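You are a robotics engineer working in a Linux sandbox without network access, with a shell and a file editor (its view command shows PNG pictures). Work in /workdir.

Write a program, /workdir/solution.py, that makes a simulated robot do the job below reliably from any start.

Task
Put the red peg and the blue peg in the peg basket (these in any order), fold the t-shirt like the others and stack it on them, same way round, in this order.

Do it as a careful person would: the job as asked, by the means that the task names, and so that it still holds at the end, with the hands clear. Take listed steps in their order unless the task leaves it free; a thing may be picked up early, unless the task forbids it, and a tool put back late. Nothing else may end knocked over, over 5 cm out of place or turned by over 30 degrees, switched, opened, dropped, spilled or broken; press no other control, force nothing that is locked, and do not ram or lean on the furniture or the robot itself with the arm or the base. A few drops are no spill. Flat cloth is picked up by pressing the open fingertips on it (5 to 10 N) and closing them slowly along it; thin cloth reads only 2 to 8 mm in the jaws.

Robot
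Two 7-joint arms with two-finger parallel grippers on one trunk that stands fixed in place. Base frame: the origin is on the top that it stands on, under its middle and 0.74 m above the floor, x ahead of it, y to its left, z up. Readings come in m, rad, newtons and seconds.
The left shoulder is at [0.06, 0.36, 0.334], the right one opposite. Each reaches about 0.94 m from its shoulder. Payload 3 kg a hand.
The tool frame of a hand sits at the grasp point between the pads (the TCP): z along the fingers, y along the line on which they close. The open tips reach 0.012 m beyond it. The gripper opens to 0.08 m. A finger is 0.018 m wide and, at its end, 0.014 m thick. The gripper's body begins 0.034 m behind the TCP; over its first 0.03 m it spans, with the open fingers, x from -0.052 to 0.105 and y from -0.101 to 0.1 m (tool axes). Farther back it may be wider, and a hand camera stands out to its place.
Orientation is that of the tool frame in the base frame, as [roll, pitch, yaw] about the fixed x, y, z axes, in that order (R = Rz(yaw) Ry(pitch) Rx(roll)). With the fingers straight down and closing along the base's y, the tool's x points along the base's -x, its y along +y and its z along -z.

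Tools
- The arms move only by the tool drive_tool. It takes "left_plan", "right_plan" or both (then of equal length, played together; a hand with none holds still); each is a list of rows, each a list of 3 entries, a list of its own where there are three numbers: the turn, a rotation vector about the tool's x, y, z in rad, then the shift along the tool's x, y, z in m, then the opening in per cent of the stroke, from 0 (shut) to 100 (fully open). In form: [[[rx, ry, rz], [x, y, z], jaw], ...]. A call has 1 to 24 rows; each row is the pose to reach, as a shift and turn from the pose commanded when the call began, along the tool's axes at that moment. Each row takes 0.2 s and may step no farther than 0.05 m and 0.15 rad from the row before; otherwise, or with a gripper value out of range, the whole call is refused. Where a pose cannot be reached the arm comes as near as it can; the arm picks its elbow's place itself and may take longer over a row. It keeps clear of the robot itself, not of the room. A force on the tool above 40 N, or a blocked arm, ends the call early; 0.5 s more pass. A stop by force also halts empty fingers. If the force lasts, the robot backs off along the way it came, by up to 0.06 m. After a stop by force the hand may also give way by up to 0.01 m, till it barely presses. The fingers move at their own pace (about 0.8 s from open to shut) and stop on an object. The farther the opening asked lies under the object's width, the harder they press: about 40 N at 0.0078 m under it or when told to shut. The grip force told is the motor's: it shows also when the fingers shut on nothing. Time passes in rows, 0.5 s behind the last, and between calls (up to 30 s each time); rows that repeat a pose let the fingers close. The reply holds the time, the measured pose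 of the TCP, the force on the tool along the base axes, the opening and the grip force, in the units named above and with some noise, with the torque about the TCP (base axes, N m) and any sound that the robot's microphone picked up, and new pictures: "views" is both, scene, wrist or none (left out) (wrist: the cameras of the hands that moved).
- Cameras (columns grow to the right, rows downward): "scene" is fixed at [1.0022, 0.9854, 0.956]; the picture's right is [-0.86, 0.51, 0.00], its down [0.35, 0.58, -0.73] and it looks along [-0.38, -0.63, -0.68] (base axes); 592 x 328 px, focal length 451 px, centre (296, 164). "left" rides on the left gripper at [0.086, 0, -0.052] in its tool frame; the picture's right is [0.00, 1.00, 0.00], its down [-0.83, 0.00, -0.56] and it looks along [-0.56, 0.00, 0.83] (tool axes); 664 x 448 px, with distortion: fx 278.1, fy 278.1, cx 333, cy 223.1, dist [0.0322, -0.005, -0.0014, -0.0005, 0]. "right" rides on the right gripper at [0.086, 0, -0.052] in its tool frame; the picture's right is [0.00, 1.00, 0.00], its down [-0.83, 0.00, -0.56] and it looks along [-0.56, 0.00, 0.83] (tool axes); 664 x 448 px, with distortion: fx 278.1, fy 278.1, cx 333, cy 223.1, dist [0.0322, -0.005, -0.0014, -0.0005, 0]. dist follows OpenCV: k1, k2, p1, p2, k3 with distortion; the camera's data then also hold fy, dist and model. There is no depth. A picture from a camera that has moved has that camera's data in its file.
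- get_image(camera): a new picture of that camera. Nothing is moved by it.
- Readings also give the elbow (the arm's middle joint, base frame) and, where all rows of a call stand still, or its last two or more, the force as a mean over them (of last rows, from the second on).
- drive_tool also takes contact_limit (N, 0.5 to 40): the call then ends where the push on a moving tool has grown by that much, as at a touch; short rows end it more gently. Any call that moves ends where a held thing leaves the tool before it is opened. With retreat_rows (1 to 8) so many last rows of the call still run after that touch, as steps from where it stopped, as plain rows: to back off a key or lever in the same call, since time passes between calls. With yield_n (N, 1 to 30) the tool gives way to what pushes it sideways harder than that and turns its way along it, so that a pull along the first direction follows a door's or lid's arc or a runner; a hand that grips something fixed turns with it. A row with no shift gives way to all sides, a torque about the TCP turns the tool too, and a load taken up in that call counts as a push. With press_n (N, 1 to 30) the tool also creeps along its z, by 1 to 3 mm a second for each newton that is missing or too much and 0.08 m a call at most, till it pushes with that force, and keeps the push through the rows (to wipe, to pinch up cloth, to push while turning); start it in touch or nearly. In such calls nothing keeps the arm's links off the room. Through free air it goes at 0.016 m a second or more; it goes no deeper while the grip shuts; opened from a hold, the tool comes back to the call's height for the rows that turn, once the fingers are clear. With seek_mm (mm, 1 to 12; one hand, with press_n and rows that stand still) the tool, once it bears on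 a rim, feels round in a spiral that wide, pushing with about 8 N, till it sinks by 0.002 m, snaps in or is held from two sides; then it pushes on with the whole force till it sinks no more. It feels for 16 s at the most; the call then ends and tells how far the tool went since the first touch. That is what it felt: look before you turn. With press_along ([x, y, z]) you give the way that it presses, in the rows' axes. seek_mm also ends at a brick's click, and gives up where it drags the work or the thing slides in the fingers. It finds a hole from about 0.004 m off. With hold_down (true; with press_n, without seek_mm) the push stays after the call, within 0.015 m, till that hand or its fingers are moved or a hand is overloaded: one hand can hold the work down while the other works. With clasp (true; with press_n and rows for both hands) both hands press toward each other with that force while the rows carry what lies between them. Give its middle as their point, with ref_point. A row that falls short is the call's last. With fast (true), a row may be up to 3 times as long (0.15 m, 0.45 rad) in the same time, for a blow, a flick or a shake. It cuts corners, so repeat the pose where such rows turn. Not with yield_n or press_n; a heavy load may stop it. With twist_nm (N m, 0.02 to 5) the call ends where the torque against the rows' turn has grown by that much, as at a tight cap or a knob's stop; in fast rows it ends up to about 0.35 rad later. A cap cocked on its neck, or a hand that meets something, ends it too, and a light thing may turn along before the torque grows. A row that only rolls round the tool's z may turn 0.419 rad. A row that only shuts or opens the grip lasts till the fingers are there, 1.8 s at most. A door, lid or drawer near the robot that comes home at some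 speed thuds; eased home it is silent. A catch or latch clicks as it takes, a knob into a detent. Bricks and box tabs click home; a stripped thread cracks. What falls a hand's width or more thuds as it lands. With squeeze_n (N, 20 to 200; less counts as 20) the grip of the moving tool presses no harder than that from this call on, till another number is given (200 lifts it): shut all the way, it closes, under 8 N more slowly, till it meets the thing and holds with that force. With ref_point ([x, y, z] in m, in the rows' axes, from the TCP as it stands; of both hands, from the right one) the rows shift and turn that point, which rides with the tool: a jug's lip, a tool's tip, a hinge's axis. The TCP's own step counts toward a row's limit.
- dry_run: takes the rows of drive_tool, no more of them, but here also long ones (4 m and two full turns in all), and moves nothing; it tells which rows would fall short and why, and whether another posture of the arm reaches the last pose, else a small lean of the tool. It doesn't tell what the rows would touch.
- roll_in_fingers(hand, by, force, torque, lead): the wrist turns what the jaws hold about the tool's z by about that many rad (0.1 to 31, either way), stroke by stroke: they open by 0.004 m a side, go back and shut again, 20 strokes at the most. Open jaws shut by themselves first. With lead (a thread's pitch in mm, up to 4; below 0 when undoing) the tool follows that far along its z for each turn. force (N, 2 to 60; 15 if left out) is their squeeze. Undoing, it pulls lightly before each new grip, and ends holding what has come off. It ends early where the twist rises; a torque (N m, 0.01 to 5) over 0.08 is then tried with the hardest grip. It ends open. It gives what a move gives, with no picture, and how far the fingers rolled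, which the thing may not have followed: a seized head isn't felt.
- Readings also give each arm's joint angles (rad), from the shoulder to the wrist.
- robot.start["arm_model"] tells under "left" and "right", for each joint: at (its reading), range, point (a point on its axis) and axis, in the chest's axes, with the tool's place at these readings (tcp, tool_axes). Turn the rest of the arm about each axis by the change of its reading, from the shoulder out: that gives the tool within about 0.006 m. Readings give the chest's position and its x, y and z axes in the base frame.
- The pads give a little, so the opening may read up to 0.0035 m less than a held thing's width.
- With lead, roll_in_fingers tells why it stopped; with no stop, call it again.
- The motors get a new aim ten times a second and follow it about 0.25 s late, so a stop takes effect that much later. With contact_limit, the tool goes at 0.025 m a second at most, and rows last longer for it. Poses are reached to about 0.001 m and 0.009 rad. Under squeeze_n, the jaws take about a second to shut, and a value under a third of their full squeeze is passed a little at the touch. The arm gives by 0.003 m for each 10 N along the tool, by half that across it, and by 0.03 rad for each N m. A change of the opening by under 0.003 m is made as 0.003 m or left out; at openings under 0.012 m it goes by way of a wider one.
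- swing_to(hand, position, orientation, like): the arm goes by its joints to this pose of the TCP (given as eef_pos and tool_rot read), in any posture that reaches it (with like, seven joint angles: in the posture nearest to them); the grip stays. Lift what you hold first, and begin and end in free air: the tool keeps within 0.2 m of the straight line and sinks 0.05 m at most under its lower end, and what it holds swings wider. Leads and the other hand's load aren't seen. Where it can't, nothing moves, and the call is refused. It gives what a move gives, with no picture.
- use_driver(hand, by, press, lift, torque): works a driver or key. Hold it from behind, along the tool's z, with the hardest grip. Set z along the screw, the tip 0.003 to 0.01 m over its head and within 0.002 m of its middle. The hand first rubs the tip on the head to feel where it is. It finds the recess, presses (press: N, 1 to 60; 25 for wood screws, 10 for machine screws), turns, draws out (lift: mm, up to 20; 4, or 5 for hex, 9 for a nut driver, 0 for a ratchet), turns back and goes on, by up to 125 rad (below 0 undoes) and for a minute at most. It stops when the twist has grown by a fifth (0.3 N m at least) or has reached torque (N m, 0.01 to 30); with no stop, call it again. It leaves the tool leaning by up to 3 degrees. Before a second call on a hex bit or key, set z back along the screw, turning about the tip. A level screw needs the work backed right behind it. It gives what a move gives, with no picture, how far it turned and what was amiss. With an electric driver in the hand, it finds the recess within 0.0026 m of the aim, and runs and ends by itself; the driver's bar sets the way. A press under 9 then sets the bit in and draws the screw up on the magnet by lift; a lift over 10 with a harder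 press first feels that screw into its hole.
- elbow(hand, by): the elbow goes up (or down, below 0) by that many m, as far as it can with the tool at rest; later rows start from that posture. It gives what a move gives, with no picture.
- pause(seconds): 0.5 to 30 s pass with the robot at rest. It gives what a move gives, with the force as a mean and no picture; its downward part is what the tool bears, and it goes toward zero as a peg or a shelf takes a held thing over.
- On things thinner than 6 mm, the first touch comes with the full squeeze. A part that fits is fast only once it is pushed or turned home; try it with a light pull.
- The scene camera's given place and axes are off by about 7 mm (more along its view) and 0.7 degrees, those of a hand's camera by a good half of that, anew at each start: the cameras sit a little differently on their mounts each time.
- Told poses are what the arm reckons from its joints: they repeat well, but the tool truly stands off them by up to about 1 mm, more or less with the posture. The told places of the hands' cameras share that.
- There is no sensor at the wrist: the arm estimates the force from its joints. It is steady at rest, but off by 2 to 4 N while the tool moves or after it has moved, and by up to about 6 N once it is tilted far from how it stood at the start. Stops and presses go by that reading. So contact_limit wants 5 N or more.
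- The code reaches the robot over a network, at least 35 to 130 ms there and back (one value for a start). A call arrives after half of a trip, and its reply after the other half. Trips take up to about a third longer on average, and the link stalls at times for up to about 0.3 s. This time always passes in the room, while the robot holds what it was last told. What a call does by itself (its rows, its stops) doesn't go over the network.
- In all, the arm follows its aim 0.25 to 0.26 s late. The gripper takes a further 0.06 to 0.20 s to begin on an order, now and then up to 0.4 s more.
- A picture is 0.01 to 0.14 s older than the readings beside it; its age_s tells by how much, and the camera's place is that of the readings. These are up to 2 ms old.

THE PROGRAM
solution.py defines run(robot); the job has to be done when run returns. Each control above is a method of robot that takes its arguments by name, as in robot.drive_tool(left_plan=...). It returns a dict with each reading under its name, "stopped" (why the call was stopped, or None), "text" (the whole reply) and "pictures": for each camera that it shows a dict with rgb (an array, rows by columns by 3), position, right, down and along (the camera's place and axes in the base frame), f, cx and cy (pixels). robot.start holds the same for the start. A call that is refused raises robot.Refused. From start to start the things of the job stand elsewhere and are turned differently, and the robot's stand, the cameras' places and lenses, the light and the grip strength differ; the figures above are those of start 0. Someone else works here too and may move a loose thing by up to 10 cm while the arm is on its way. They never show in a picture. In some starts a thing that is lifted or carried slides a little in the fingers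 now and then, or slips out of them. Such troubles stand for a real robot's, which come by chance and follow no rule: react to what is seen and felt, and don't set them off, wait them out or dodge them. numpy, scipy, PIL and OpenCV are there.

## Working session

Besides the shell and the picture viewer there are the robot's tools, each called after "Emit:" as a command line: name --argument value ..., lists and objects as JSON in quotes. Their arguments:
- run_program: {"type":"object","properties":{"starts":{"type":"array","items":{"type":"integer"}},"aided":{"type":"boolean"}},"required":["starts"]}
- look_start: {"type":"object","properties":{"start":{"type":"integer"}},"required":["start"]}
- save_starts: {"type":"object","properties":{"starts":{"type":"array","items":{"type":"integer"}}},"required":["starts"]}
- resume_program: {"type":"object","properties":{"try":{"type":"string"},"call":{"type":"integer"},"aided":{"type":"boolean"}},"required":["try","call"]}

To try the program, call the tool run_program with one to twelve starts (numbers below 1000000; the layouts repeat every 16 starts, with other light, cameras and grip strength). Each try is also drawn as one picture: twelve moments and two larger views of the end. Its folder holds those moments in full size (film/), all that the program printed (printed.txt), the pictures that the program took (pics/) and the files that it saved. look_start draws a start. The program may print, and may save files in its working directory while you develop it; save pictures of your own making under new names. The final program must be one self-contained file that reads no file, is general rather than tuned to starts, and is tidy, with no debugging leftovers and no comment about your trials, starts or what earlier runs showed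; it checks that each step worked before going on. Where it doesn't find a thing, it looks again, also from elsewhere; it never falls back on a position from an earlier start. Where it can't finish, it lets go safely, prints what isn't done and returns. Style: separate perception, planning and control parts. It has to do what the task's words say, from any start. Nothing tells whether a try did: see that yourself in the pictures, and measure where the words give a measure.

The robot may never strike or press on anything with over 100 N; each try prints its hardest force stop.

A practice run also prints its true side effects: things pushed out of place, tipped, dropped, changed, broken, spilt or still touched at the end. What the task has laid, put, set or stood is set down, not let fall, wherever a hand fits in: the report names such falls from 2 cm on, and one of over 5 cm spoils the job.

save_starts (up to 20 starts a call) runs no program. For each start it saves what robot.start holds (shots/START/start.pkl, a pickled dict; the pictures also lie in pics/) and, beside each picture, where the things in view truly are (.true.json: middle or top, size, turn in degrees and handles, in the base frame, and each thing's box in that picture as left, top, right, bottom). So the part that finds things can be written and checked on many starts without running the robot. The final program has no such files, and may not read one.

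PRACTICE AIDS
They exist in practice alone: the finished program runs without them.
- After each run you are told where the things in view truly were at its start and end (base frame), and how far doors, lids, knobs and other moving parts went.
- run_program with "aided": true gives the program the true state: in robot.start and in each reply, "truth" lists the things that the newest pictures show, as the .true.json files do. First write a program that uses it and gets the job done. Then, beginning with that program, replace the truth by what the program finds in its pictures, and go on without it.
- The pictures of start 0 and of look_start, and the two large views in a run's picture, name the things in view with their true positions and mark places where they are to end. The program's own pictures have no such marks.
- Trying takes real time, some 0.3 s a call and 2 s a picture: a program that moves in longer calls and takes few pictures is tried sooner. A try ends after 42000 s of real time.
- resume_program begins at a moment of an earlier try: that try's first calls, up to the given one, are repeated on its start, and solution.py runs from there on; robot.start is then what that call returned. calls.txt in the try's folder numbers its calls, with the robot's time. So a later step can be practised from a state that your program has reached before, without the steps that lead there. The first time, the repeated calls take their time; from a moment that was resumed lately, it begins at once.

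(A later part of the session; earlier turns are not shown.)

```bash
cd /workdir; cat src/c_planning.py
```

```text
# ======================================================================================
# Planning
# ======================================================================================

TWIST_MIDDLE = {"left": -np.pi / 4, "right": np.pi / 4}
TWIST_RANGE = 2.6
HAND_BODY = np.array([(x, y, -0.036) for x in (-0.035, 0.0, 0.035) for y in np.linspace(-0.101, 0.101, 9)]
                     + [(x, y, -0.034) for x in (-0.052, 0.07, 0.105) for y in (-0.03, 0.03)])
FINGER_BACK = np.array([(x, y, z) for x in (-0.01, 0.01) for y, z in ((0.014, 0.012), (0.03, -0.008), (0.048, -0.024))])


@dataclass
class Pose:
    """A hand: its TCP, the way its camera looks (yaw), the way its fingers lean, and its opening."""
    point: np.ndarray
    yaw: float
    lean: np.ndarray = field(default_factory=lambda: np.zeros(2))
    jaw: float = OPEN

    @property
    def place(self):
        return self.point[:2]

    @property
    def wrist(self):
        return self.point - 0.21 * self.axes()[:, 2]

    def axes(self):
        c, s = direction(self.yaw)
        tilt = Rotation.from_rotvec([self.lean[1], -self.lean[0], 0]).as_matrix()
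        return tilt @ np.array([[-c, -s, 0], [-s, c, 0], [0, 0, -1.0]])

    def toward(self, goal, part):
        return Pose(self.point + (goal.point - self.point) * part, self.yaw + (goal.yaw - self.yaw) * part,
                    self.lean + (goal.lean - self.lean) * part, goal.jaw)

    def gap_to(self, other):
        return norm(other.point - self.point) + 0.1 * abs(other.yaw - self.yaw)

    def but(self, **changes):
        return replace(self, **changes)

    def at_height(self, z):
        return self.but(point=at(self.point, z))

    def above(self, z):
        return self.at_height(max(z, self.point[2]))

    def shifted(self, way, dz=0.0):
        return self.but(point=self.point + at(way, dz))


def hand_underside(jaw):
    """Points of the hand that may meet something first, in the tool's axes."""
    finger = FINGER_BACK + [0, jaw / 2, 0]
    return np.vstack([HAND_BODY, finger, finger * [1, -1, 1]])


def within_workspace(hand, place):
    """Whether the arm works at this place with its elbow up and clear of the mast at the origin."""
    shoulder = SHOULDER[hand][:2]
    way, radius = unit(place - shoulder), norm(place - shoulder)
    nearest = shoulder + np.clip(-shoulder @ way, 0, radius) * way
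    return radius > 0.31 and norm(nearest) > 0.125


def azimuth(hand, place):
    return heading(place[:2] - SHOULDER[hand][:2])


def easy_yaw(hand, place):
    """The yaw that puts the wrist's last joint in the middle of its range."""
    return azimuth(hand, place) + TWIST_MIDDLE[hand]


def unwrapped(hand, place, yaw):
    return easy_yaw(hand, place) + wrap(yaw - easy_yaw(hand, place))


def stretch(hand, pose):
    """The distance from shoulder to wrist that a pose asks for."""
    fingers = pose.axes()[:, 2]
    offset = pose.wrist - SHOULDER[hand]
    depth = offset @ fingers
    return float(np.hypot(norm(offset - depth * fingers) - 0.088, depth))


def wrist_straight(hand, pose):
    """Whether a pose at the table's height comes near the singular posture of the wrist."""
    return norm(pose.place - SHOULDER[hand][:2]) - 0.39 < pose.lean @ direction(azimuth(hand, pose.place))


def leaned(pose, way, leans, suits):
    """The pose with the first of these further leans that suits, or else with the last."""
    poses = [pose.but(lean=pose.lean + lean * way) for lean in leans]
    return next(filter(suits, poses), poses[-1])


def within_reach(hand, pose, limit=0.7):
    """The pose, leaning outward no more than the arm's length asks."""
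    return leaned(pose, direction(azimuth(hand, pose.place)), np.arange(0, 1.3, 0.02), lambda p: stretch(hand, p) <= limit)


def reaching(hand, point, yaw):
    """A shut hand in the air, as near to upright and to this yaw as the arm allows."""
    middle = easy_yaw(hand, point)
    pose = within_reach(hand, Pose(point, float(np.clip(yaw, middle - TWIST_RANGE, middle + TWIST_RANGE)), jaw=0.0), 0.68)
    return leaned(pose, -direction(azimuth(hand, point)), LEANS, lambda p: norm((p.wrist - SHOULDER[hand])[:2]) > 0.405)


def roomy(hand, pose):
    """The pose, moved to a distance from the shoulder at which the arm rises without twisting."""
    radius = norm(pose.place - SHOULDER[hand][:2])
    return pose.shifted((np.clip(radius, 0.53, 0.75) - radius) * direction(azimuth(hand, pose.place)))


def mast_gap(pose):
    body = np.vstack([HAND_BODY, HAND_BODY - [0, 0, 0.06]])
    return min(np.linalg.norm((pose.point + body @ pose.axes().T)[:, :2], axis=1).min(), norm(pose.wrist[:2]) - 0.08)


def viewpoint(place, height, yaw=-np.pi / 2):
    """The pose in which the hand's camera looks straight down on a place."""
    pose = Pose(np.zeros(3), yaw, -0.597 * direction(yaw))
    return pose.but(point=at(place, height) - pose.axes() @ [0.086, 0, -0.052])


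SURVEY = viewpoint(vec(0.46, -0.27), 0.55)
RIGHT_REST = Pose(vec(0.03, -0.66, 0.3), -np.pi / 4)
HOMES = {"left": (SURVEY, [0.5, 0.4, 0.0, 1.1, 0.0, 2.2, 0.0]),
         "right": (RIGHT_REST, [0.0, -0.3, 0.0, 2.5, 0.0, 1.0, 0.0])}
PILE_VIEWS = [viewpoint(vec(0.14, -0.25), 0.45), viewpoint(vec(0.2, -0.3), 0.55), viewpoint(vec(0.08, -0.3), 0.4)]
TRAY_VIEWS = [viewpoint(vec(0.76, -0.26), 0.33), viewpoint(vec(0.7, -0.3), 0.48), viewpoint(vec(0.7, -0.05), 0.45)]
TURNED_VIEWS = [viewpoint(vec(0.66, -0.2), 0.52, 0.6), viewpoint(vec(0.76, -0.22), 0.26, 0.7)]
SHIRT_VIEWS = [viewpoint(vec(0.5, -0.12), 0.6), viewpoint(vec(0.3, -0.3), 0.58)]
LONG_LAY = [vec(0.38, -0.34, 0.58), vec(0.7, 0.035, 0.06), vec(0.73, 0.07, 0.035)]
SHORT_LAY = [vec(0.4, -0.31, 0.46), vec(0.6, -0.085, 0.07), vec(0.63, -0.05, 0.035)]
HEM_LINE, STRIP_MIDDLE = -0.445, 0.393
FOLD_LINE = {"cuff": 0.096, "corner": 0.07}
SWING_WAY, SWING_HEIGHT = 0.12, 0.53
RISE, DRAW = 0.7, 0.12
PICKUP = Frame(vec(0.495, -0.35), 0.1 - np.pi / 2)
FOLD_END = -0.105
LEANS = np.arange(0, 0.66, 0.05)


@dataclass
class Room:
    """What stands on the table and is to be kept clear of."""
    pile: Frame
    basket: np.ndarray

    @property
    def middle(self):
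        """The u at which the shirt is spread, between the pile and the basket."""
        pile_end = self.pile.corners(FOLDED_LENGTH, FOLDED_WIDTH)[:, 0].max()
        return float(np.clip(pile_end + 0.243, 0.45, 0.47))

    def clearance(self, pose):
        """How far the hand stays above the pile, the basket and the robot's own feet."""
        points = pose.point + hand_underside(pose.jaw) @ pose.axes().T
        places = points[:, :2]
        tops = np.where(self.pile.encloses(places, FOLDED_LENGTH + 0.036, FOLDED_WIDTH + 0.04), PILE_TOP, -1.0)
        tops[np.linalg.norm(places - self.basket, axis=1) < BASKET_RADIUS + 0.012] = BASKET_RIM
        tops[np.linalg.norm(places, axis=1) < 0.075] = 1.0
        tops[np.linalg.norm(places - SHOULDER["left"][:2], axis=1) < 0.13] = 1.0
        return float((points[:, 2] - tops).min())

    def on_board(self, pose):
        tips = pose.place + np.outer([-1, 1], perp(direction(pose.yaw))) * (pose.jaw / 2 + 0.014)
        return self.pile.encloses(tips, BOARD_LENGTH + 0.02, BOARD_WIDTH + 0.02).any()

    def pinch_pose(self, hand, place, closing, jaw, yaw_near=None, freedom=np.pi / 2):
        """A pose with both fingertips on the table, closing as nearly along `closing` as reach and room allow.

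        Near the shoulder the fingers lean inward, because a straight wrist is a singular one.
        """
        if not within_workspace(hand, place):
            return None
        easy = easy_yaw(hand, place)
        yaw_near = easy if yaw_near is None else yaw_near
        radius, outward = norm(place - SHOULDER[hand][:2]), azimuth(hand, place)
        options = []
        for turn, side in itertools.product(np.linspace(-freedom, freedom, 9), (-np.pi / 2, np.pi / 2)):
            yaw = unwrapped(hand, place, heading(closing) + side + turn)
            if abs(yaw - easy) < (TWIST_RANGE if radius > 0.4 else 1.7):
                cost = 2 * abs(turn) + 0.3 * abs(yaw - yaw_near) + 1.5 * self.on_board(Pose(at(place, 0), yaw, jaw=jaw))
                ease = np.clip(1.7 * (0.475 - radius), 0, 0.25) * np.cos(yaw - outward)
                for tilt, roll in itertools.product(np.linspace(-0.6, 0.6, 25), (0.0, -0.06, 0.06, -0.12, 0.12)):
                    pose = Pose(at(place, 0.0125 * np.cos(tilt) + 0.007 * abs(np.sin(tilt)) + 0.01 * abs(roll)), yaw,
                                tilt * direction(yaw) + roll * perp(direction(yaw)), jaw)
                    options.append((cost + 2 * abs(tilt + ease) + 4 * abs(roll) + 2 * wrist_straight(hand, pose), pose))
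        poses = (pose for _, pose in sorted(options, key=lambda option: option[0]))
        return next((pose for pose in poses if stretch(hand, pose) < 0.705 and self.clearance(pose) > 0.003), None)

    def peg_grip(self, peg):
        """The left hand across a peg, leaning outward only as far as its reach asks."""
        def option(turn):
            yaw = unwrapped("left", peg.place, peg.axis + turn)
            return leaned(Pose(at(peg.place, 0.025), yaw, -0.1 * direction(yaw), 0.04), direction(azimuth("left", peg.place)),
                          np.arange(0, 0.5, 0.02), lambda pose: stretch("left", pose) < 0.695)

        def cost(pose):
            twist = abs(pose.yaw - easy_yaw("left", peg.place))
            camera_low = max(pose.lean @ direction(pose.yaw), 0)
            return twist + 20 * (twist > TWIST_RANGE) + 10 * camera_low + 5 * (self.clearance(pose) < 0)

        return min(map(option, (0, np.pi)), key=cost)

    def tip_grip(self, hand, shirt, tip, bite, turn=0.0):
        """A pinch at a corner of the outline, for a hand that is to turn by `turn` afterwards."""
        inward = shirt.inward(tip)
        place = np.maximum(tip + bite * inward, vec(-1, FRONT_EDGE + 0.012))
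        return self.pinch_pose(hand, place, perp(inward), 0.055, easy_yaw(hand, place) - turn / 2)

    def tip_grips(self, shirt, tips, bite):
        return share_out(tips, lambda hand, tip, turn: self.tip_grip(hand, shirt, tip, bite, turn))

    def corner_grip(self, hand, place, closing, turn):
        return self.pinch_pose(hand, place, closing, 0.045, azimuth(hand, place) + 0.3 - turn / 2, 0.8)

    def hem_grips(self, shirt, hem):
        sides = shirt.sides(hem, 0.015, 0.04) + vec(0.014, -0.014)
        corners = [hem.place(shirt.extent(hem, b - 0.008, b + 0.008)[0] + 0.008, b) for b in sides]
        return share_out(corners, lambda hand, place, turn: self.corner_grip(hand, place, hem.along, turn))


def share_out(places, grip_at):
    """Grips of the two hands at two places, shared so that the arms get there; None if they cannot."""
    for left, right in sorted(itertools.permutations(places), key=lambda pair: (pair[1] - pair[0]) @ vec(1, 0.6)):
        angle = heading(left - right)
        if -1.05 < angle < 2.0:
            grips = {"left": grip_at("left", left, -angle), "right": grip_at("right", right, -angle)}
            if all(grips.values()):
                return grips
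    return None


def line_of(grips):
    """Middle, heading (from the right hand to the left) and length of the line between two grips."""
    across = grips["left"].place - grips["right"].place
    return grips["right"].place + across / 2, heading(across), norm(across)


def carry_line(grips, stations):
    """Paths on which two hands keep their distance through stations of (u, v, z, heading)."""
    middle, start, span = line_of(grips)
    stations = np.array([(*middle, 0.06, start), *stations], float)
    steps = [stations[0]]
    for here, there in zip(stations, stations[1:]):
        count = int(abs(there[3] - here[3]) / 0.4) + 1
        steps += [here + (there - here) * (k + 1) / count for k in range(count)]
    return {hand: [reaching(hand, at(step[:2] + sign * span / 2 * direction(step[3]), step[2]),
                            grips[hand].yaw + step[3] - start) for step in steps]
            for hand, sign in zip(HANDS, (1, -1))}


def hem_lay(room, grips):
    """Paths on which the shirt is lifted by its hem and laid down toward the front edge.

    It is swung a little toward the robot first and lands on its way back, so that its top trails.
    """
    (u0, v0), angle, _ = line_of(grips)
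    u, v, z = room.middle, max(-0.12 - max(0.16 * angle, -0.06 * angle), -0.38), SWING_HEIGHT
    lift = [((u + u0) / 2, min(v, (v + v0) / 2), 0.28, angle), (u, v, 0.49, 0.5 * angle), (u, min(0.8 * v, -0.12), z, 0)]
    rest = [(u, -SWING_WAY, z, 0)] * 7
    lay = [(u, 0, z, 0), (u, -0.01, z - 0.09, 0), (u, -0.35, 0.09, 0), (u, HEM_LINE + 0.022, 0.025, 0)]
    paths = carry_line(grips, lift + rest + lay)
    return [{hand: path[part] for hand, path in paths.items()} for part in (slice(-len(lay)), slice(-len(lay), None))]


def side_grip(room, shirt, hem, side, hand, part):
    """A pinch at the cuff or at the hem's corner: across the side edge if there is room, else along it."""
    out, edge = side * hem.across, side_point(shirt, hem, side, part)
    grips = (room.pinch_pose(hand, edge - depth * out, closing, 0.028, freedom=0.5)
             for depth, closing in ((0.004, out), (0.01, hem.along), (0.025, hem.along), (0.04, hem.along)))
    grip = next((grip for grip in grips if grip and norm(grip.lean) < 0.3 and not wrist_straight(hand, grip)), None)
    log('side', side, hand, part, np.round(hem.local(edge), 3), grip and (round(grip.yaw, 2), grip.lean.round(2)))  #DEV
    return grip


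def side_travel(grip, hem, side, part):
    """How far a pinched side edge is laid over, so that the fold comes to lie at the pile's width."""
    out = side * hem.across
    a, b = hem.local(grip.place)
    bite = grip.jaw / 2 * abs(perp(direction(grip.yaw)) @ out) + 0.009 * abs(direction(grip.yaw) @ out)
    if part == "cuff":
        return hem.place(a - 0.011 + 0.007 * side, side * (2 * FOLD_LINE["cuff"] + bite + 0.015) - b) - grip.place
    return hem.place(0.024, side * (2 * FOLD_LINE["corner"] + bite + 0.015 - (HEM_WIDTH / 2 - 0.004))) - grip.place


def side_fold(room, shirt, hem, side, loose):
    """Grips at the loose parts of a side and their travels; two hands, if they get there, keep the seam straight."""
    shares = [dict(zip(HANDS, loose))] * (len(loose) == 2) + [{hand: loose[0]} for hand in HANDS[::side]]
    for parts in shares:
        grips = {hand: side_grip(room, shirt, hem, side, hand, part) for hand, part in parts.items()}
        if all(grips.values()):
            return grips, {hand: side_travel(grips[hand], hem, side, part) for hand, part in parts.items()}
    return {}, {}


def side_slide(room, hem):
    """Paths on which both hands draw the shirt by its folded near side, till the right one reaches the far side."""
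    shift = vec(STRIP_MIDDLE - hem.origin[0], 0.0)
    goals = {hand: room.pinch_pose(hand, hem.place(a, -0.06) + shift, hem.across, 0.02) for hand, a in zip(HANDS, (0.33, 0.05))}
    return all(goals.values()) and {hand: [goal.shifted(-shift), goal] for hand, goal in goals.items()}


def half_fold(strip, hem):
    """Grips at both corners of the strip's hem, and how far they are laid over to end under the collar."""
    middle = strip.sides(hem, 0.03, 0.07).mean()
    right, left = (hem.place(strip.extent(hem, b - 0.008, b + 0.008)[0] + 0.005, b) for b in middle + vec(-0.052, 0.052))
    grips = pinch_pair(right, left, hem.along, 0.08, (0.35, 0.35))
    sideways = np.nan_to_num(chest_offset(strip.view.picture, hem)) - middle - 0.004
    goal = strip.extent(hem, -0.06, 0.06)[0] + SHIRT_LENGTH - 0.007
    return grips, {hand: (goal - hem.local(grip.place)[0]) * hem.along + sideways * hem.across for hand, grip in grips.items()}


def seam_grips(room, shirt, hem):
    """Grips on the near side seam, at the hem's corner and under the arm."""
    armpit = hem.place(0.245, shirt.sides(hem, 0.2, 0.23)[0] + 0.008)
    return {"left": room.pinch_pose("left", armpit, hem.along, 0.04, -np.pi, 0.3),
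            "right": side_grip(room, shirt, hem, -1, "right", "corner")}


def page_turn(room, grips):
    """Paths on which the near side seam is lifted and laid down on the far side, like a book's page."""
    (_, v), angle, _ = line_of(grips)
    return carry_line(grips, [(room.middle + du, v + dv, z, angle) for du, dv, z in (
        (-0.09, 0, 0.16), (-0.03, -0.02, 0.46), (-0.15, 0, 0.46), (-0.16, 0, 0.36), (0.11, 0, 0.08), (0.15, 0, 0.035))])


def fold_arc(grip, travel, rise, end_height, count):
    """The path on which a pinched edge is laid over by `travel`."""
    angles = np.linspace(0, np.pi, count + 1)[1:]
    heights = grip.point[2] + (end_height - grip.point[2]) * angles / np.pi + rise * norm(travel) / 2 * np.sin(angles)
    return [grip.but(point=at(grip.place + travel * (1 - np.cos(angle)) / 2, z), jaw=0.0)
            for angle, z in zip(angles, heights)]


def pair_at(middle, angle, span, z, splay=(0.0, 0.0), lean=(0.0, 0.0), jaw=0.0):
    """Both hands, their cameras outward, at the ends of a line that heads from the right one to the left."""
    way = direction(angle)
    return {"left": Pose(at(middle + span / 2 * way, z), angle - np.pi, vec(*lean) - splay[0] * way, jaw),
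            "right": Pose(at(middle - span / 2 * way, z), angle, vec(*lean) + splay[1] * way, jaw)}


def paths_through(pairs):
    return {hand: [pair[hand] for pair in pairs] for hand in HANDS}


def pinch_pair(right, left, inward, roll, splay):
    """Grips at the edge of a thick layer, rolled so that the outer fingers reach the table."""
    pair = pair_at((left + right) / 2, heading(left - right), norm(left - right), 0.0115 + 0.027 * roll, splay, roll * inward, 0.04)
    return {hand: pair[hand].shifted((0, 0), 0.006 * abs(tilt)) for hand, tilt in zip(HANDS, splay)}


def fold_grips(pile, frame, width):
    """Grips at both ends of the bundle's fold; the hands lean as they will have to over the pile."""
    reach, shift = np.clip(width / 2 - 0.016, 0.077, 0.08), grip_shift(pile)
    return pinch_pair(*frame.place(0.005, vec(reach - shift, -reach - shift / 3)), frame.along, 0.13, (0.32, -0.42))


def grip_shift(pile):
    """How far inward the right hand holds the bundle, where the pile is very near its shoulder."""
    nearest = norm(pile.place(-0.06, -0.078) - SHOULDER["right"][:2])
    return float(np.clip(0.185 - nearest, 0, 0.012))


def over_pile(pile, a, b, z, span, back):
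    """Both hands abreast over the pile; they lean back toward the collars, and aside to give the right arm room.

    Leaning aside would swing the hem's flap open under the right hand, so that hand turns against it.
    """
    pair = pair_at(pile.place(a, b), pile.angle - np.pi / 2, span, z, (5 * max(0.165 - span, 0), 0), back * pile.along)
    right = leaned(pair["right"], -pile.across, np.arange(0.14, 0.79, 0.02), lambda pose: stretch("right", pose) > 0.228)
    aside = right.lean - pair["right"].lean
    return {"left": pair["left"].but(lean=pair["left"].lean + aside),
            "right": right.but(yaw=right.yaw + norm(aside) * np.clip(10 * (z - 0.08), 0, 1.25))}


def wrists_apart(pile, pair):
    """The left hand leans away from its shoulder and from the right hand, lest its elbow swing round."""
    left, right = pair["left"], pair["right"]
    left = left.but(lean=0.5 * left.lean @ pile.across * pile.across)
    left = leaned(left, pile.along, LEANS, lambda pose: stretch("left", pose) > 0.4)
    left = left.shifted(0.04 * (right.lean - left.lean) @ pile.along * pile.along)
    return dict(pair, left=leaned(left, -pile.across, LEANS, lambda pose: norm(pose.wrist - right.wrist) > 0.22))


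def laying_path(pile, span):
    """Let the hanging bundle down just behind the pile and draw it on; the right arm clears mast and shoulder."""
    shift = grip_shift(pile)

    def path(rear, back):
        stations = [(rear, 2 * shift, 0.33), *np.linspace((rear, 2 * shift, 0.27), (FOLD_END, 1.2 * shift, 0.073), 6)]
        return [over_pile(pile, *station, span, back) for station in stations]

    def cost(choice):
        rights = [pair["right"] for pair in path(*choice)]
        cramped = 4 * max(0.055 - min(map(mast_gap, rights)), 0) + max(0.228 - min(stretch("right", pose) for pose in rights), 0)
        return 20 * cramped - 15 * choice[0] + abs(choice[1] - 0.45) + lean_aside(pile, rights)

    best = min(itertools.product((0.135, 0.125, 0.115), np.arange(0.2, 0.61, 0.1)), key=cost)
    log('lay', np.round(best, 3), round(min(stretch("right", pair["right"]) for pair in path(*best)), 3), [round(float(lean_aside(pile, [pair["right"]])), 2) for pair in path(*best)])  #DEV
    pairs = [over_pile(pile, 0.08, shift + 0.07, 0.34, span, 0.3 * best[1])] + path(*best)
    return [wrists_apart(pile, pair) for pair in pairs[:-2]] + pairs[-2:]


def lean_aside(pile, poses):
    return max(-pose.lean @ pile.across for pose in poses)


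def spin(frame, length):
    """The path on which the left hand slides the bundle clear of the pile and turns it round for the pickup."""
    middle, turn = frame.place(length / 2, 0.0), wrap(PICKUP.angle - frame.angle)
    yaws = [unwrapped("left", middle, frame.angle + half + turn / 2) for half in (0, np.pi)]
    yaw = min(yaws, key=lambda yaw: abs(yaw - easy_yaw("left", middle)))
    start = Pose(at(middle, 0.015), yaw - turn / 2)
    return {"left": [start, start.shifted(0.6 * (PICKUP.origin - middle)), Pose(at(PICKUP.origin, 0.015), yaw + turn / 2)]}


def way_to_pile(pile, grips, along):
    """The legs of the way on which two hands lift the bundle by its fold and lay it on the pile."""
    middle, angle, span = line_of(grips)
    lift = [pair_at(place, angle, span, z, (0.4, -0.1)) for place, z in (
        (middle + 0.03 * along, 0.07), (middle + 0.1 * along, 0.2), (vec(0.39, -0.29), 0.33))]
    lay = laying_path(pile, span)
    return [lift[:1], lift[1:], lay[:2], lay[2:3], lay[3:]]
```

```bash
cd /workdir; cat src/a_geometry.py src/b_perception.py
```

```text
"""Put two pegs in their basket, fold a t-shirt and stack it on the folded ones.

Everything is reckoned in the table frame: u runs along the table's front edge from the pile to
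the peg tray, v from that edge toward the robot, z up from the table top.
"""
import contextlib
import itertools
from dataclasses import dataclass, field, replace

import cv2
import numpy as np
from scipy import ndimage, optimize, signal, stats
from scipy.spatial.transform import Rotation

# ======================================================================================
# Geometry and sizes (m, rad)
# ======================================================================================

BASE_TO_TABLE = Rotation.from_euler("z", -np.pi / 4).as_matrix()
HANDS = ("left", "right")
SHOULDER = {"left": BASE_TO_TABLE @ [0.06, 0.36, 0.334], "right": BASE_TO_TABLE @ [0.06, -0.36, 0.334]}
FRONT_EDGE = -0.46
OPEN = 0.08

HEM_WIDTH, SHIRT_LENGTH = 0.345, 0.465
FOLDED_WIDTH, FOLDED_LENGTH = 0.19, 0.228
PILE_TOP = 0.051
BOARD_WIDTH, BOARD_LENGTH = 0.25, 0.3
PRINT_FROM_COLLAR = 0.176
BASKET_RADIUS, BASKET_RIM, BASKET_FLOOR = 0.057, 0.056, 0.015
PEG_MIDDLE = 0.019


def vec(*values):
    return np.array(values, float)


def at(place, z):
    return vec(place[0], place[1], z)


def norm(vector):
    return float(np.linalg.norm(vector))


def unit(vector):
    return np.asarray(vector, float) / (norm(vector) + 1e-12)


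def heading(vector):
    return float(np.arctan2(vector[1], vector[0]))


def direction(angle):
    return vec(np.cos(angle), np.sin(angle))


def perp(vector):
    return vec(-vector[1], vector[0])


def wrap(angle):
    return (angle + np.pi) % (2 * np.pi) - np.pi


@dataclass
class Frame:
    """Level axes of a garment: a runs toward the collar, b to the right of that."""
    origin: np.ndarray
    angle: float

    @property
    def along(self):
        return direction(self.angle)

    @property
    def across(self):
        return -perp(self.along)

    def place(self, a, b):
        return self.origin + np.multiply.outer(a, self.along) + np.multiply.outer(b, self.across)

    def local(self, places):
        return (places - self.origin) @ self.along, (places - self.origin) @ self.across

    def encloses(self, places, length, width):
        a, b = self.local(places)
        return (np.abs(a) < length / 2) & (np.abs(b) < width / 2)

    def corners(self, length, width):
        return self.place(vec(-1, -1, 1, 1) * length / 2, vec(-1, 1, 1, -1) * width / 2)


# ======================================================================================
# Perception
# ======================================================================================

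PILE_AREA = (-0.25, 0.45, -0.54, 0.04)


class TopView:
    """A camera picture resampled onto a level plane at a given height."""

    def __init__(self, picture, height, box=(-0.2, 1.06, -0.56, 0.22), cell=0.002):
        self.picture, self.height, self.cell = picture, height, cell
        self.corner = vec(box[0], box[2])
        self.places = np.dstack(np.meshgrid(np.arange(box[0], box[1], cell), np.arange(box[2], box[3], cell)))
        self.eye = BASE_TO_TABLE @ picture["position"]
        rgb, self.seen = self._resample(self.places)
        self.red, self.green, self.blue = np.log(cv2.GaussianBlur(rgb, (0, 0), 0.8) + 4).transpose(2, 0, 1)
        wood_yellow, wood_red = self._wood_colour()
        self.yellowness = self.green - self.blue - wood_yellow
        self.redness = self.red - self.green - wood_red

    def _resample(self, places):
        pic = self.picture
        rays = np.dstack([places, np.full(places.shape[:2], self.height)]) - self.eye
        x, y, z = (rays @ (BASE_TO_TABLE @ pic[axis]) for axis in ("right", "down", "along"))
        x, y = x / np.maximum(z, 1e-3), y / np.maximum(z, 1e-3)
        k1, k2, p1, p2, k3 = pic["dist"] if pic.get("dist") is not None else np.zeros(5)
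        r2 = np.minimum(x * x + y * y, 4.0)
        gain = 1 + r2 * (k1 + r2 * (k2 + r2 * k3))
        col = pic["cx"] + pic["f"] * (x * gain + 2 * p1 * x * y + p2 * (r2 + 2 * x * x))
        row = pic["cy"] + pic.get("fy", pic["f"]) * (y * gain + p1 * (r2 + 2 * y * y) + 2 * p2 * x * y)
        rows, cols = pic["rgb"].shape[:2]
        seen = (z > 0.01) & (col > 1) & (col < cols - 2) & (row > 1) & (row < rows - 2)
        col, row = (np.where(seen, c, -9).astype(np.float32) for c in (col, row))
        return cv2.remap(pic["rgb"].astype(np.float32), col, row, cv2.INTER_LINEAR), seen

    def _wood_colour(self):
        """Colour ratios of the bare table in this picture, which carry the camera's colour cast."""
        table = np.dstack(np.meshgrid(np.arange(0.05, 1.0, 0.01), np.arange(FRONT_EDGE + 0.02, 0.12, 0.01)))
        rgb, seen = self._resample(table)
        red, green, blue = np.log(rgb[seen] + 4).T
        warm = (green - blue > 0.15) & (red - green > 0.08)
        if warm.sum() < 20:
            return 0.4, 0.25
        wood = warm & (green - blue < np.percentile((green - blue)[warm], 15) + 0.2)
        return np.median((green - blue)[wood]), np.median((red - green)[wood])

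    def cells(self, places):
        return np.round((np.asarray(places) - self.corner) / self.cell).astype(np.int32)

    def sample(self, mask, places):
        col, row = np.moveaxis(self.cells(places), -1, 0)
        inside = (col >= 0) & (col < mask.shape[1]) & (row >= 0) & (row < mask.shape[0])
        return mask[np.where(inside, row, 0), np.where(inside, col, 0)] & inside

    def silhouette(self, footprint, top):
        """The cells that an upright body with this footprint covers in the picture."""
        layers = [self.eye[:2] + (footprint - self.eye[:2]) * (self.eye[2] - self.height) / (self.eye[2] - z)
                  for z in (0.0, top)]
        return self.hull(np.vstack(layers))

    def hull(self, places):
        return cv2.fillConvexPoly(np.zeros(self.seen.shape, np.uint8), cv2.convexHull(self.cells(places)), 1) > 0

    def blobs(self, mask, least_area):
        labels, count = ndimage.label(mask)
        areas = np.bincount(labels.ravel(), minlength=count + 1)[1:] * self.cell ** 2
        return [labels == i + 1 for i in np.argsort(-areas) if areas[i] >= least_area]

    def disc(self, radius):
        return cv2.getStructuringElement(cv2.MORPH_ELLIPSE, (2 * int(round(radius / self.cell)) + 1,) * 2)

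    def opened(self, mask, radius):
        return cv2.morphologyEx(mask.astype(np.uint8), cv2.MORPH_OPEN, self.disc(radius)) > 0

    def closed(self, mask, radius):
        return cv2.morphologyEx(mask.astype(np.uint8), cv2.MORPH_CLOSE, self.disc(radius)) > 0

    def cloth(self):
        return self.opened(self.seen & (self.yellowness > 0.46) & (self.redness < 0.3), 0.004)

    def bundles(self):
        """The outlines of what may be folded shirts, the largest first."""
        return [Outline(self, self.hull(self.places[blob])) for blob in self.blobs(self.closed(self.cloth(), 0.014), 0.025)]


@dataclass
class Peg:
    place: np.ndarray
    axis: float


def peg_patches(picture, colour, least_area):
    view = TopView(picture, PEG_MIDDLE, box=(0.3, 1.06, -0.52, 0.2), cell=0.0012)
    if colour == "red":
        mask = (view.redness > 0.42) & (view.yellowness < 0.25)
    else:
        mask = (view.redness < -0.4) & (view.yellowness < -0.55)
    return [view.places[blob] for blob in view.blobs(view.closed(mask & view.seen, 0.005), least_area)]


def peg_lies_in(picture, colour, basket):
    patches = peg_patches(picture, colour, 1e-4)
    return bool(patches) and norm(patches[0].mean(0) - basket) < BASKET_RADIUS - 0.015


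def find_peg(picture, colour):
    for places in peg_patches(picture, colour, 2.5e-4):
        axis = np.linalg.eigh(np.cov(places.T))[1][:, 1]
        frame = Frame(places.mean(0), heading(axis))
        a, b = frame.local(places)
        if 0.045 < np.ptp(a) < 0.1 and np.ptp(b) < 0.045:
            return Peg(frame.place((a.min() + a.max()) / 2, 0.0), frame.angle)
    return None


def find_basket(picture, least_score=0.5):
    """The centre of the basket's rim: the place round which edges form a circle of its size."""
    view = TopView(picture, BASKET_RIM, box=(0.5, 1.06, -0.5, 0.14), cell=0.0015)
    edges = 0
    for channel in (view.green, view.yellowness):
        smooth = cv2.GaussianBlur(channel.astype(np.float32), (0, 0), 1.0)
        slope = np.gradient(smooth, axis=1) + 1j * np.gradient(smooth, axis=0)
        edges = edges + slope ** 2
    edges = edges / (np.abs(edges) + 0.012 ** 2) * ndimage.binary_erosion(view.seen, iterations=5)
    steps = np.arange(-45, 46) * view.cell
    offsets = steps[None, :] + 1j * steps[:, None]
    ring = np.exp(-0.5 * ((np.abs(offsets) - (BASKET_RADIUS - 0.004)) / 0.003) ** 2)
    score = signal.fftconvolve(edges, ring * np.exp(-2j * np.angle(offsets)) / ring.sum(), mode="same").real
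    best = np.unravel_index(np.argmax(score), score.shape)
    if score[best] < least_score:
        return None
    weights = np.maximum(score - 0.8 * score[best], 0) * (np.linalg.norm(view.places - view.places[best], axis=2) < 0.01)
    return np.tensordot(weights, view.places, 2) / weights.sum()


def camera_axes(picture):
    return np.column_stack([picture[axis] for axis in ("right", "down", "along")])


def remounted(picture, mount):
    """The picture with its camera shifted by mount[:3] and turned by mount[3:], in the camera's axes."""
    axes = camera_axes(picture)
    right, down, along = (axes @ Rotation.from_rotvec(mount[3:]).as_matrix()).T
    return dict(picture, position=picture["position"] + axes @ mount[:3], right=right, down=down, along=along)


def fit_mount(sightings):
    """How a camera sits on its mount, from lists of (picture, point seen), one list for each landmark."""
    def moved(picture, point, mount):
        true = remounted(picture, mount)
        ray = camera_axes(true) @ camera_axes(picture).T @ (BASE_TO_TABLE.T @ point - picture["position"])
        return (true["position"] + ray * (point[2] - true["position"][2]) / ray[2])[:2]

    def errors(scaled):
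        mount = scaled * spread
        places = [np.array([moved(*sighting, mount) for sighting in landmark]) for landmark in sightings if landmark]
        scatter = np.concatenate([(group - np.median(group, axis=0)).ravel() for group in places] + [[]]) / 0.001
        return np.concatenate([scaled, np.sign(scatter) * np.sqrt(9 * np.log1p(scatter ** 2 / 9))])

    spread = np.repeat([0.003, 0.006], 3)
    return optimize.least_squares(errors, np.zeros(6)).x * spread


class Outline:
    """A piece of cloth as it lies, seen from above."""

    def __init__(self, view, piece):
        self.view = view
        self.mask = ndimage.binary_fill_holes(piece)
        cloth = piece & view.cloth()
        self.places = view.places[self.mask]
        self.area = len(self.places) * view.cell ** 2
        self.centre = self.places.mean(0)
        contour = max(cv2.findContours(self.mask.astype(np.uint8), cv2.RETR_EXTERNAL, cv2.CHAIN_APPROX_NONE)[0], key=len)
        self.border = ndimage.gaussian_filter1d(view.corner + contour[:, 0] * view.cell, 1.5, axis=0, mode="wrap")
        dark = self.mask & (view.yellowness < 0.25) & (view.green < np.median(view.green[cloth]) - 0.45)
        prints = view.blobs(view.opened(dark, 0.006), 0.0012)
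        self.print_place = view.places[prints[0]].mean(0) if prints else None

    def covers(self, places):
        return self.view.sample(self.mask, places)

    def near(self, place, radius):
        return self.places[np.linalg.norm(self.places - place, axis=1) < radius]

    def thickest_place(self):
        depth = ndimage.distance_transform_edt(self.mask)
        return self.view.places[np.unravel_index(np.argmax(depth), depth.shape)]

    def farthest(self, way):
        return self.border[np.argmax(self.border @ way)]

    def tip_pairs(self):
        """Pairs of the outline's outermost corners, those that lie farthest apart first."""
        hull = cv2.convexHull(self.border.astype(np.float32))
        tips = cv2.approxPolyDP(hull, 0.008, True)[:, 0].astype(float)
        return sorted(itertools.combinations(tips, 2), key=lambda pair: -norm(pair[0] - pair[1]))

    def length(self):
        return norm(np.subtract(*self.tip_pairs()[0]))

    def inward(self, place, radius=0.035):
        """The way into the cloth from a point on its border."""
        return unit(self.near(place, radius).mean(0) - place)

    def sides(self, frame, a_from, a_to):
        """Where the cloth ends on the left and on the right (b), typically, within a band of a."""
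        a, b = frame.local(self.places)
        rows = [b[np.abs(a - level) < 0.002] for level in np.arange(a_from, a_to, 0.005)]
        rows = [(row.min(), row.max()) for row in rows if len(row)]
        return np.median(rows, axis=0) if rows else np.zeros(2)

    def extent(self, frame, b_from, b_to):
        """Where the cloth begins and ends (a), typically, within a band of b."""
        return self.sides(Frame(frame.origin, frame.angle + np.pi / 2), -b_to, -b_from)

    def box(self, collar_way):
        """The smallest rectangle round the cloth, its a axis toward collar_way: frame, length, width."""
        centre, _, degrees = cv2.minAreaRect(self.border.astype(np.float32))
        angle = max(np.radians(degrees + 90 * np.arange(4)), key=lambda x: direction(x) @ collar_way)
        frame = Frame(vec(*centre), wrap(angle))
        a, b = frame.local(self.border)
        return frame, np.ptp(a), np.ptp(b)


def end_of(cloth, collar_way):
    """The frame in the middle of a folded shirt's edge that is farthest from the collar, and that edge's width."""
    frame = cloth.box(collar_way)[0]
    levels, bands = np.arange(0.03, 0.19, 0.01), np.arange(-0.05, 0.051, 0.01)
    for _ in range(3):
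        edge = cloth.extent(frame, -0.05, 0.05)[0]
        sides = np.array([cloth.sides(frame, edge + a - 0.004, edge + a + 0.004) for a in levels])
        ends = [cloth.extent(frame, b - 0.004, b + 0.004)[0] for b in bands]
        veer = stats.theilslopes(sides.mean(1), levels).slope - stats.theilslopes(ends, bands).slope
        frame = Frame(frame.place(edge, np.median(sides[:5].mean(1))), frame.angle - veer / 2)
    return frame, float(np.median(np.ptp(sides[:5], axis=1)))


def find_pile(picture):
    """The frame of the folded shirts: their middle, with a toward the collars."""
    for pile in TopView(picture, PILE_TOP - 0.004, PILE_AREA).bundles():
        if pile.print_place is not None:
            frame, length, width = pile.box(pile.centre - pile.print_place)
            if abs(length - FOLDED_LENGTH) < 0.035 and abs(width - FOLDED_WIDTH - 0.015) < 0.035:
                return Frame(frame.place(0.0, frame.local(pile.print_place)[1]), frame.angle)
    return None


def find_shirt(picture, pile, basket, height=0.004):
    """The loose shirt: the yellow cloth that is neither the pile nor the basket."""
    view = TopView(picture, height)
    rim = basket + (BASKET_RADIUS + 0.01) * direction(np.linspace(0, 2 * np.pi, 24)).T
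    others = view.silhouette(rim, BASKET_RIM)
    others |= view.silhouette(pile.corners(FOLDED_LENGTH + 0.04, FOLDED_WIDTH + 0.045), PILE_TOP)
    cloth = view.opened(view.cloth() & ~others, 0.004)
    pieces = view.blobs(view.closed(cloth, 0.012), 0.008)
    return Outline(view, pieces[0]) if pieces else None


def find_hem(shirt, in_front=False):
    """The frame of the hem, if the outline has a straight edge of its length with square corners.

    A hem that is known to lie along the front, or that of a widely opened shirt, may be less neat.
    """
    a, b = np.meshgrid(np.arange(-0.042, 0.15, 0.006), np.arange(-0.219, 0.22, 0.006))
    model = (a > 0) & (np.abs(b) < HEM_WIDTH / 2)
    soft = cv2.GaussianBlur(shirt.mask.astype(np.float32), (0, 0), 2)

    def misfit(guess):
        col, row = np.moveaxis((Frame(guess[:2], guess[2]).place(a, b) - shirt.view.corner) / shirt.view.cell, -1, 0)
        seen = cv2.remap(soft, col.astype(np.float32), row.astype(np.float32), cv2.INTER_LINEAR)
        return np.abs(seen - model).sum() / model.sum()

    corners = cv2.approxPolyDP(shirt.border.astype(np.float32), 0.012, True)[:, 0].astype(float)
    guesses = [vec(*(p + q) / 2, heading(perp(q - p))) for p in corners for q in corners
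               if 0.25 < norm(q - p) < 0.4 and (abs(heading(q - p)) < 0.6 or not in_front)]
    fits = [optimize.minimize(misfit, guess, method="Nelder-Mead",
                              options=dict(initial_simplex=guess + np.vstack([np.zeros(3), np.diag([0.01, 0.01, 0.06])]),
                                           xatol=5e-4, fatol=1e-3))
            for guess in sorted(guesses, key=misfit)[:3]]
    best = min(fits, key=lambda fit: fit.fun, default=None)
    log('misfit', best and round(best.fun, 3), 'area', round(shirt.area, 3), 'length', round(shirt.length(), 3), shirt.print_place)  #DEV
    least_area, most_misfit = (0.07, 0.2) if in_front else (0.085, 0.15 if shirt.area > 0.11 else 0.125)
    if best is None or shirt.area < least_area or best.fun > most_misfit:
        return None
    return Frame(best.x[:2], wrap(best.x[2]))


def follow_hem(shirt, hem):
    """The frame of the hem after the shirt has been slid sideways, from the far side seam."""
    levels = np.arange(0.03, 0.23, 0.01)
    slope, seam = np.polyfit(levels, [shirt.sides(hem, a - 0.004, a + 0.004)[1] for a in levels], 1)
    return Frame(hem.place(0.0, seam - HEM_WIDTH / 2), hem.angle - slope)


def faces_up(shirt, hem):
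    """Whether the chest print shows where the hem says it would."""
    if shirt.print_place is None:
        return False
    a, b = hem.local(shirt.print_place)
    return 0.2 < a < 0.35 and abs(b) < 0.06


def unevenness(shirt, hem):
    """By how much the body of the shirt falls short, at worst, of lying fully open."""
    widths = [np.ptp(shirt.sides(hem, a, a + 0.05)) for a in (0.02, 0.1, 0.18)]
    bands = ((-0.13, -0.09, 0.432), (-0.07, -0.04, 0.455), (0.04, 0.07, 0.455), (0.09, 0.13, 0.432))
    sleeves = np.abs(shirt.sides(hem, 0.31, 0.36))
    return max(HEM_WIDTH - 0.005 - min(widths), (0.205 - sleeves.min()) / 2,
               *(top - shirt.extent(hem, b0, b1)[1] for b0, b1, top in bands))


def flap_corners(shirt, held):
    """The corner that hung lowest between two held points, and the held end that is farther from it."""
    ends = [shirt.farthest(way) for way in (unit(held[0] - held[1]), unit(held[1] - held[0]))]
    tip = shirt.farthest(vec(0, -1))
    return tip, max(ends, key=lambda end: norm(end - tip))


def side_edges(shirt, hem, side):
    """How far the far (+1) or near (-1) edge is from the middle at the hem, at the waist and at the sleeves."""
    return np.array([side * shirt.sides(hem, *band)[(side + 1) // 2] for band in ((0.02, 0.07), (0.17, 0.25), (0.31, 0.38))])


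def side_point(shirt, hem, side, part):
    """The point of the far (+1) or near (-1) edge at the cuff, or just above the hem's corner."""
    a, b = hem.local(shirt.border)
    if part == "cuff":
        return shirt.border[np.argmax(np.where((a > 0.26) & (a < 0.4), side * b - 0.7 * np.abs(a - 0.322), -1))]
    corner = a[np.argmax(side * b - 1.5 * a)]
    return hem.place(corner + 0.022, shirt.sides(hem, corner + 0.01, corner + 0.033)[(side + 1) // 2])


def chest_offset(picture, hem, drawn=0.0):
    """How far the chest of the folded strip lies to the side of the hem's axis; nan if it does not show."""
    view = TopView(picture, 0.008)
    a, b = hem.local(view.places)
    band = (np.abs(a + drawn - 0.365) < 0.04) & (np.abs(b) < 0.16)
    cloth = band & (view.yellowness > 0.65 * np.median(view.yellowness[band & (np.abs(b) < 0.06)]))
    pieces = [b[view.hull(view.places[piece])] for piece in view.blobs(view.opened(cloth, 0.008), 0.009)]
    return next((piece.mean() for piece in pieces if abs(np.ptp(piece) - FOLDED_WIDTH) < 0.045), np.nan)


def misfolding(bundle, collar_way):
    """By how much a folded shirt's outline differs from the size of the others."""
    frame, width = end_of(bundle, collar_way)
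    a, b = frame.local(bundle.border)
    log('size', round(np.ptp(a), 3), round(np.ptp(b), 3), round(width, 3), round(frame.angle - heading(collar_way), 2))  #DEV
    return max(abs(np.ptp(a) - FOLDED_LENGTH), np.ptp(b) - FOLDED_WIDTH, FOLDED_WIDTH - width)


def find_stack(picture):
    """The outline of the pile with the new shirt face up on it."""
    bundles = TopView(picture, PILE_TOP + 0.012, PILE_AREA).bundles()
    return next((stack for stack in bundles if stack.print_place is not None), None)


def misplacement(stack, pile):
    """By how much the top shirt is off the pile's middle or reaches over its edges."""
    a, b = pile.local(stack.border)
    offset = vec(*pile.local(stack.print_place)) - vec(FOLDED_LENGTH / 2 - PRINT_FROM_COLLAR, 0)
    log('stacked', offset.round(3), np.round([-a.min() - FOLDED_LENGTH / 2, a.max() - FOLDED_LENGTH / 2, -b.min() - FOLDED_WIDTH / 2, b.max() - FOLDED_WIDTH / 2], 3))  #DEV
    return max(np.abs(a).max() - FOLDED_LENGTH / 2, np.abs(b).max() - FOLDED_WIDTH / 2, *np.abs(offset))
```

```bash
cd /workdir; cat src/d_control.py; cat dev/lk.py; ls runs/059_start93 runs/059_start93/film
```

```text
# ======================================================================================
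# Control
# ======================================================================================

class Setback(Exception):
    """A step did not work out; the things have to be looked at anew."""


class Crowded(Setback):
    """A move ended early because one arm had to make way for the other."""


class Arms:
    """The robot's two hands, driven in the table frame."""

    def __init__(self, robot):
        self.robot = robot
        self.readings = dict(robot.start)
        self.jaw = {hand: 0.0 if self.readings[hand + "_finger_force"] > 5 else min(OPEN, self.opening(hand))
                    for hand in HANDS}
        self.mount = np.zeros(6)

    def call(self, control, **arguments):
        try:
            reply = getattr(self.robot, control)(**arguments)
        except self.robot.Refused as refusal:
            raise Setback(f"{control} was refused: {refusal}")
        self.readings.update(reply)
        return reply

    def opening(self, hand):
        return self.readings[hand + "_opening"]

    def push(self, hand):
        """The upward force on the hand."""
        return self.readings[hand + "_ft_force"][2]

    def holds(self, hand):
        return self.jaw[hand] == 0 and 0.0006 < self.opening(hand) < 0.035

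    def pose(self, hand):
        point = BASE_TO_TABLE @ self.readings[hand + "_eef_pos"]
        axes = BASE_TO_TABLE @ Rotation.from_euler("xyz", self.readings[hand + "_tool_rot"]).as_matrix()
        lean = unit(axes[:2, 2]) * np.arccos(np.clip(-axes[2, 2], -1, 1))
        upright_x = Rotation.from_rotvec([-lean[1], lean[0], 0]).apply(axes[:, 0])
        return Pose(point, unwrapped(hand, point, heading(-upright_x)), lean, self.jaw[hand])

    def play(self, rows, **options):
        """Drive the hands through equally long lists of poses, one pose a row."""
        total = len(next(iter(rows.values())))
        size = int(np.ceil(total / np.ceil(total / 24)))
        for first in range(0, total, size):
            plans = {}
            for hand, poses in rows.items():
                origin = poses[first - 1] if first else self.pose(hand)
                back = origin.axes().T
                plans[hand + "_plan"] = [[Rotation.from_matrix(back @ pose.axes()).as_rotvec().tolist(),
                                          (back @ (pose.point - origin.point)).tolist(),
                                          float(np.clip(100 * pose.jaw / OPEN, 0, 100))]
                                         for pose in poses[first:first + size]]
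                self.jaw[hand] = poses[first:first + size][-1].jaw
            reply = self.call("drive_tool", **plans, **options)
            short = max(norm(self.pose(hand).point - poses[first:first + size][-1].point) for hand, poses in rows.items())
            if reply["stopped"] or short > 0.025:
                crowded = "other arm" in (reply["stopped"] or reply["text"])
                raise (Crowded if crowded else Setback)(reply["stopped"] or "a hand fell short of its goal")

    def move(self, paths, step=0.046, tries=3, **options):
        """Drive the hands together in straight lines through their lists of poses."""
        here = {hand: self.pose(hand) for hand in paths}
        rows = {hand: [] for hand in paths}
        for leg in range(max(map(len, paths.values()))):
            there = {hand: path[min(leg, len(path) - 1)] for hand, path in paths.items()}
            count = int(np.ceil(max(max(norm(there[hand].point - here[hand].point) / step,
                                        np.hypot(there[hand].yaw - here[hand].yaw,
                                                 norm(there[hand].lean - here[hand].lean)) / 0.13)
                                    for hand in paths) + 1e-6))
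            for hand in paths:
                rows[hand] += [here[hand].toward(there[hand], (k + 1) / count) for k in range(count)]
            here = there
        try:
            self.play(rows, **options)
        except Crowded:
            if tries == 1:
                raise
            gaps = sum(np.array([self.pose(hand).gap_to(pose) for pose in poses]) for hand, poses in rows.items())
            self.move({hand: poses[np.argmin(gaps):] for hand, poses in rows.items()}, step, tries - 1, **options)

    def grip(self, hands, jaw, **options):
        self.play({hand: [self.pose(hand).but(jaw=jaw)] for hand in hands}, **options)

    def pinch(self, grips, hover=0.14):
        """Press the open fingertips on the cloth and close them; fails if a hand comes up empty."""
        if not grips or not all(grips.values()):
            raise Setback("the cloth is out of reach")
        self.move({hand: [self.pose(hand).above(hover), grip.at_height(hover), grip.shifted((0, 0), 0.03)]
                   for hand, grip in grips.items()})
        unloaded = {hand: self.push(hand) for hand in grips}
        for margin in (0.012, 0.007, 0.003, 0.0):
            sinking = {hand: [grip.shifted((0, 0), margin)] for hand, grip in grips.items()
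                       if self.push(hand) - unloaded[hand] < 6}
            if sinking:
                with contextlib.suppress(Setback):
                    self.move(sinking, step=0.007)
        for _ in range(2):
            try:
                self.grip(grips, 0.0)
                break
            except Setback:
                continue
        self.check_hold(grips)

    def sweep_off(self, ways):
        """Open the fingers a little and move them on, so that the edge they held falls forward."""
        self.grip(ways, 0.018)
        self.move({hand: [self.pose(hand).shifted(way, 0.002)] for hand, way in ways.items()}, step=0.015)

    def check_hold(self, hands):
        for hand in hands:
            if not self.holds(hand):
                raise Setback(f"the {hand} hand holds nothing")

    def carry(self, paths, **options):
        self.move(paths, **options)
        self.check_hold(paths)

    def twist(self, hand):
        """How far the arm has turned its elbow or its wrist out of the upright plane."""
        joints = self.readings[hand + "_joint angles"]
        return max(abs(joints[2]), abs(joints[4]))

    def raise_elbow(self, hand):
        for _ in range(3):
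            if abs(self.readings[hand + "_joint angles"][2]) > 0.3:
                with contextlib.suppress(Setback):
                    self.call("elbow", hand=hand, by=0.2)

    def go_home(self, twist=0.38):
        """Both hands rise and go to their resting poses, the right one first, and the elbows go up."""
        left, right = self.pose("left").above(0.14), self.pose("right").above(0.14)
        onward = [roomy("left", left), SURVEY] if self.twist("left") < 0.7 else [left.above(0.2)]
        try:
            self.move({"left": [left] + onward, "right": [right, RIGHT_REST]})
        except Setback:
            for hand in ("right", "left", "right"):
                with contextlib.suppress(Setback):
                    self.move({hand: [roomy(hand, self.pose(hand).above(0.2)), HOMES[hand][0]]})
        for hand in HANDS:
            if self.twist(hand) > twist or norm(self.pose(hand).point - HOMES[hand][0].point) > 0.03:
                self.swing_home(hand)

    def swing_home(self, hand):
        pose, upright = HOMES[hand]
        self.call("swing_to", hand=hand, position=(BASE_TO_TABLE.T @ pose.point).tolist(), like=upright,
                  orientation=Rotation.from_matrix(BASE_TO_TABLE.T @ pose.axes()).as_euler("xyz").tolist())
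        if self.jaw[hand] != pose.jaw:
            self.grip([hand], pose.jaw)

    def touch_down(self, hand, pose):
        """Go slowly to a pose; tells whether the hand got there without meeting anything."""
        try:
            self.move({hand: [pose]}, step=0.01, contact_limit=10)
        except Setback:
            return False
        return True

    def slide(self, paths, force):
        """Press open fingertips on folded cloth where the paths begin, and take it along under them."""
        self.move({hand: [path[0].shifted((0, 0), dz) for dz in (0.12, 0.03)] for hand, path in paths.items()})
        for hand, path in paths.items():
            self.touch_down(hand, path[0])
        self.move({hand: [pose.at_height(self.pose(hand).point[2]) for pose in path[1:]] for hand, path in paths.items()},
                  step=0.01, press_n=force)
        self.move({hand: [self.pose(hand).shifted((0, 0), 0.06)] for hand in paths})

    def picture(self):
        """A new picture of the left hand's camera."""
        return remounted(self.call("get_image", camera="left")["pictures"]["left"], self.mount)

    def scene_picture(self):
        return self.call("get_image", camera="scene")["pictures"]["scene"]

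    def look_from(self, pose):
        with contextlib.suppress(Crowded):
            self.move({"left": [self.pose("left").above(0.16), pose]}, tries=1)
        return self.picture()


exec(open('/workdir/dev/lib.py').read())
out=[]; cols=int(os.environ.get('COLS',7))
for r in sys.argv[1:]:
  r,_,rg=r.partition(':'); lo,hi=map(int,rg.split('-')) if rg else (0,9999)
  m,room=runroom(r); L=open(glob.glob('/workdir/runs/%s*'%r)[0]+'/log.txt').read()
  for n,tag in re.findall(r'# (\d+) look (\w+)',L):
    if not lo<=int(n)<=hi or tag in os.environ.get('SKIP','None').split(','): continue
    c=Canvas(remounted(runpic(r,int(n)),m),box=(0.14,0.82,-0.5,0.14),res=float(os.environ.get('RES',0.0028)))
    c.text(f'{r[9:]}@{n} {tag}'); out.append(c.im)
sheet(out,cols,'/workdir/view/a.png')
runs/059_start93:
calls.txt
film
film.png
log.txt
pics
printed.txt
solution.py

runs/059_start93/film:
00_0s.png
01_26s.png
02_62s.png
03_93s.png
04_136s.png
05_175s.png
06_246s.png
07_318s.png
08_448s.png
09_558s.png
10_682s.png
11_747s.png
```

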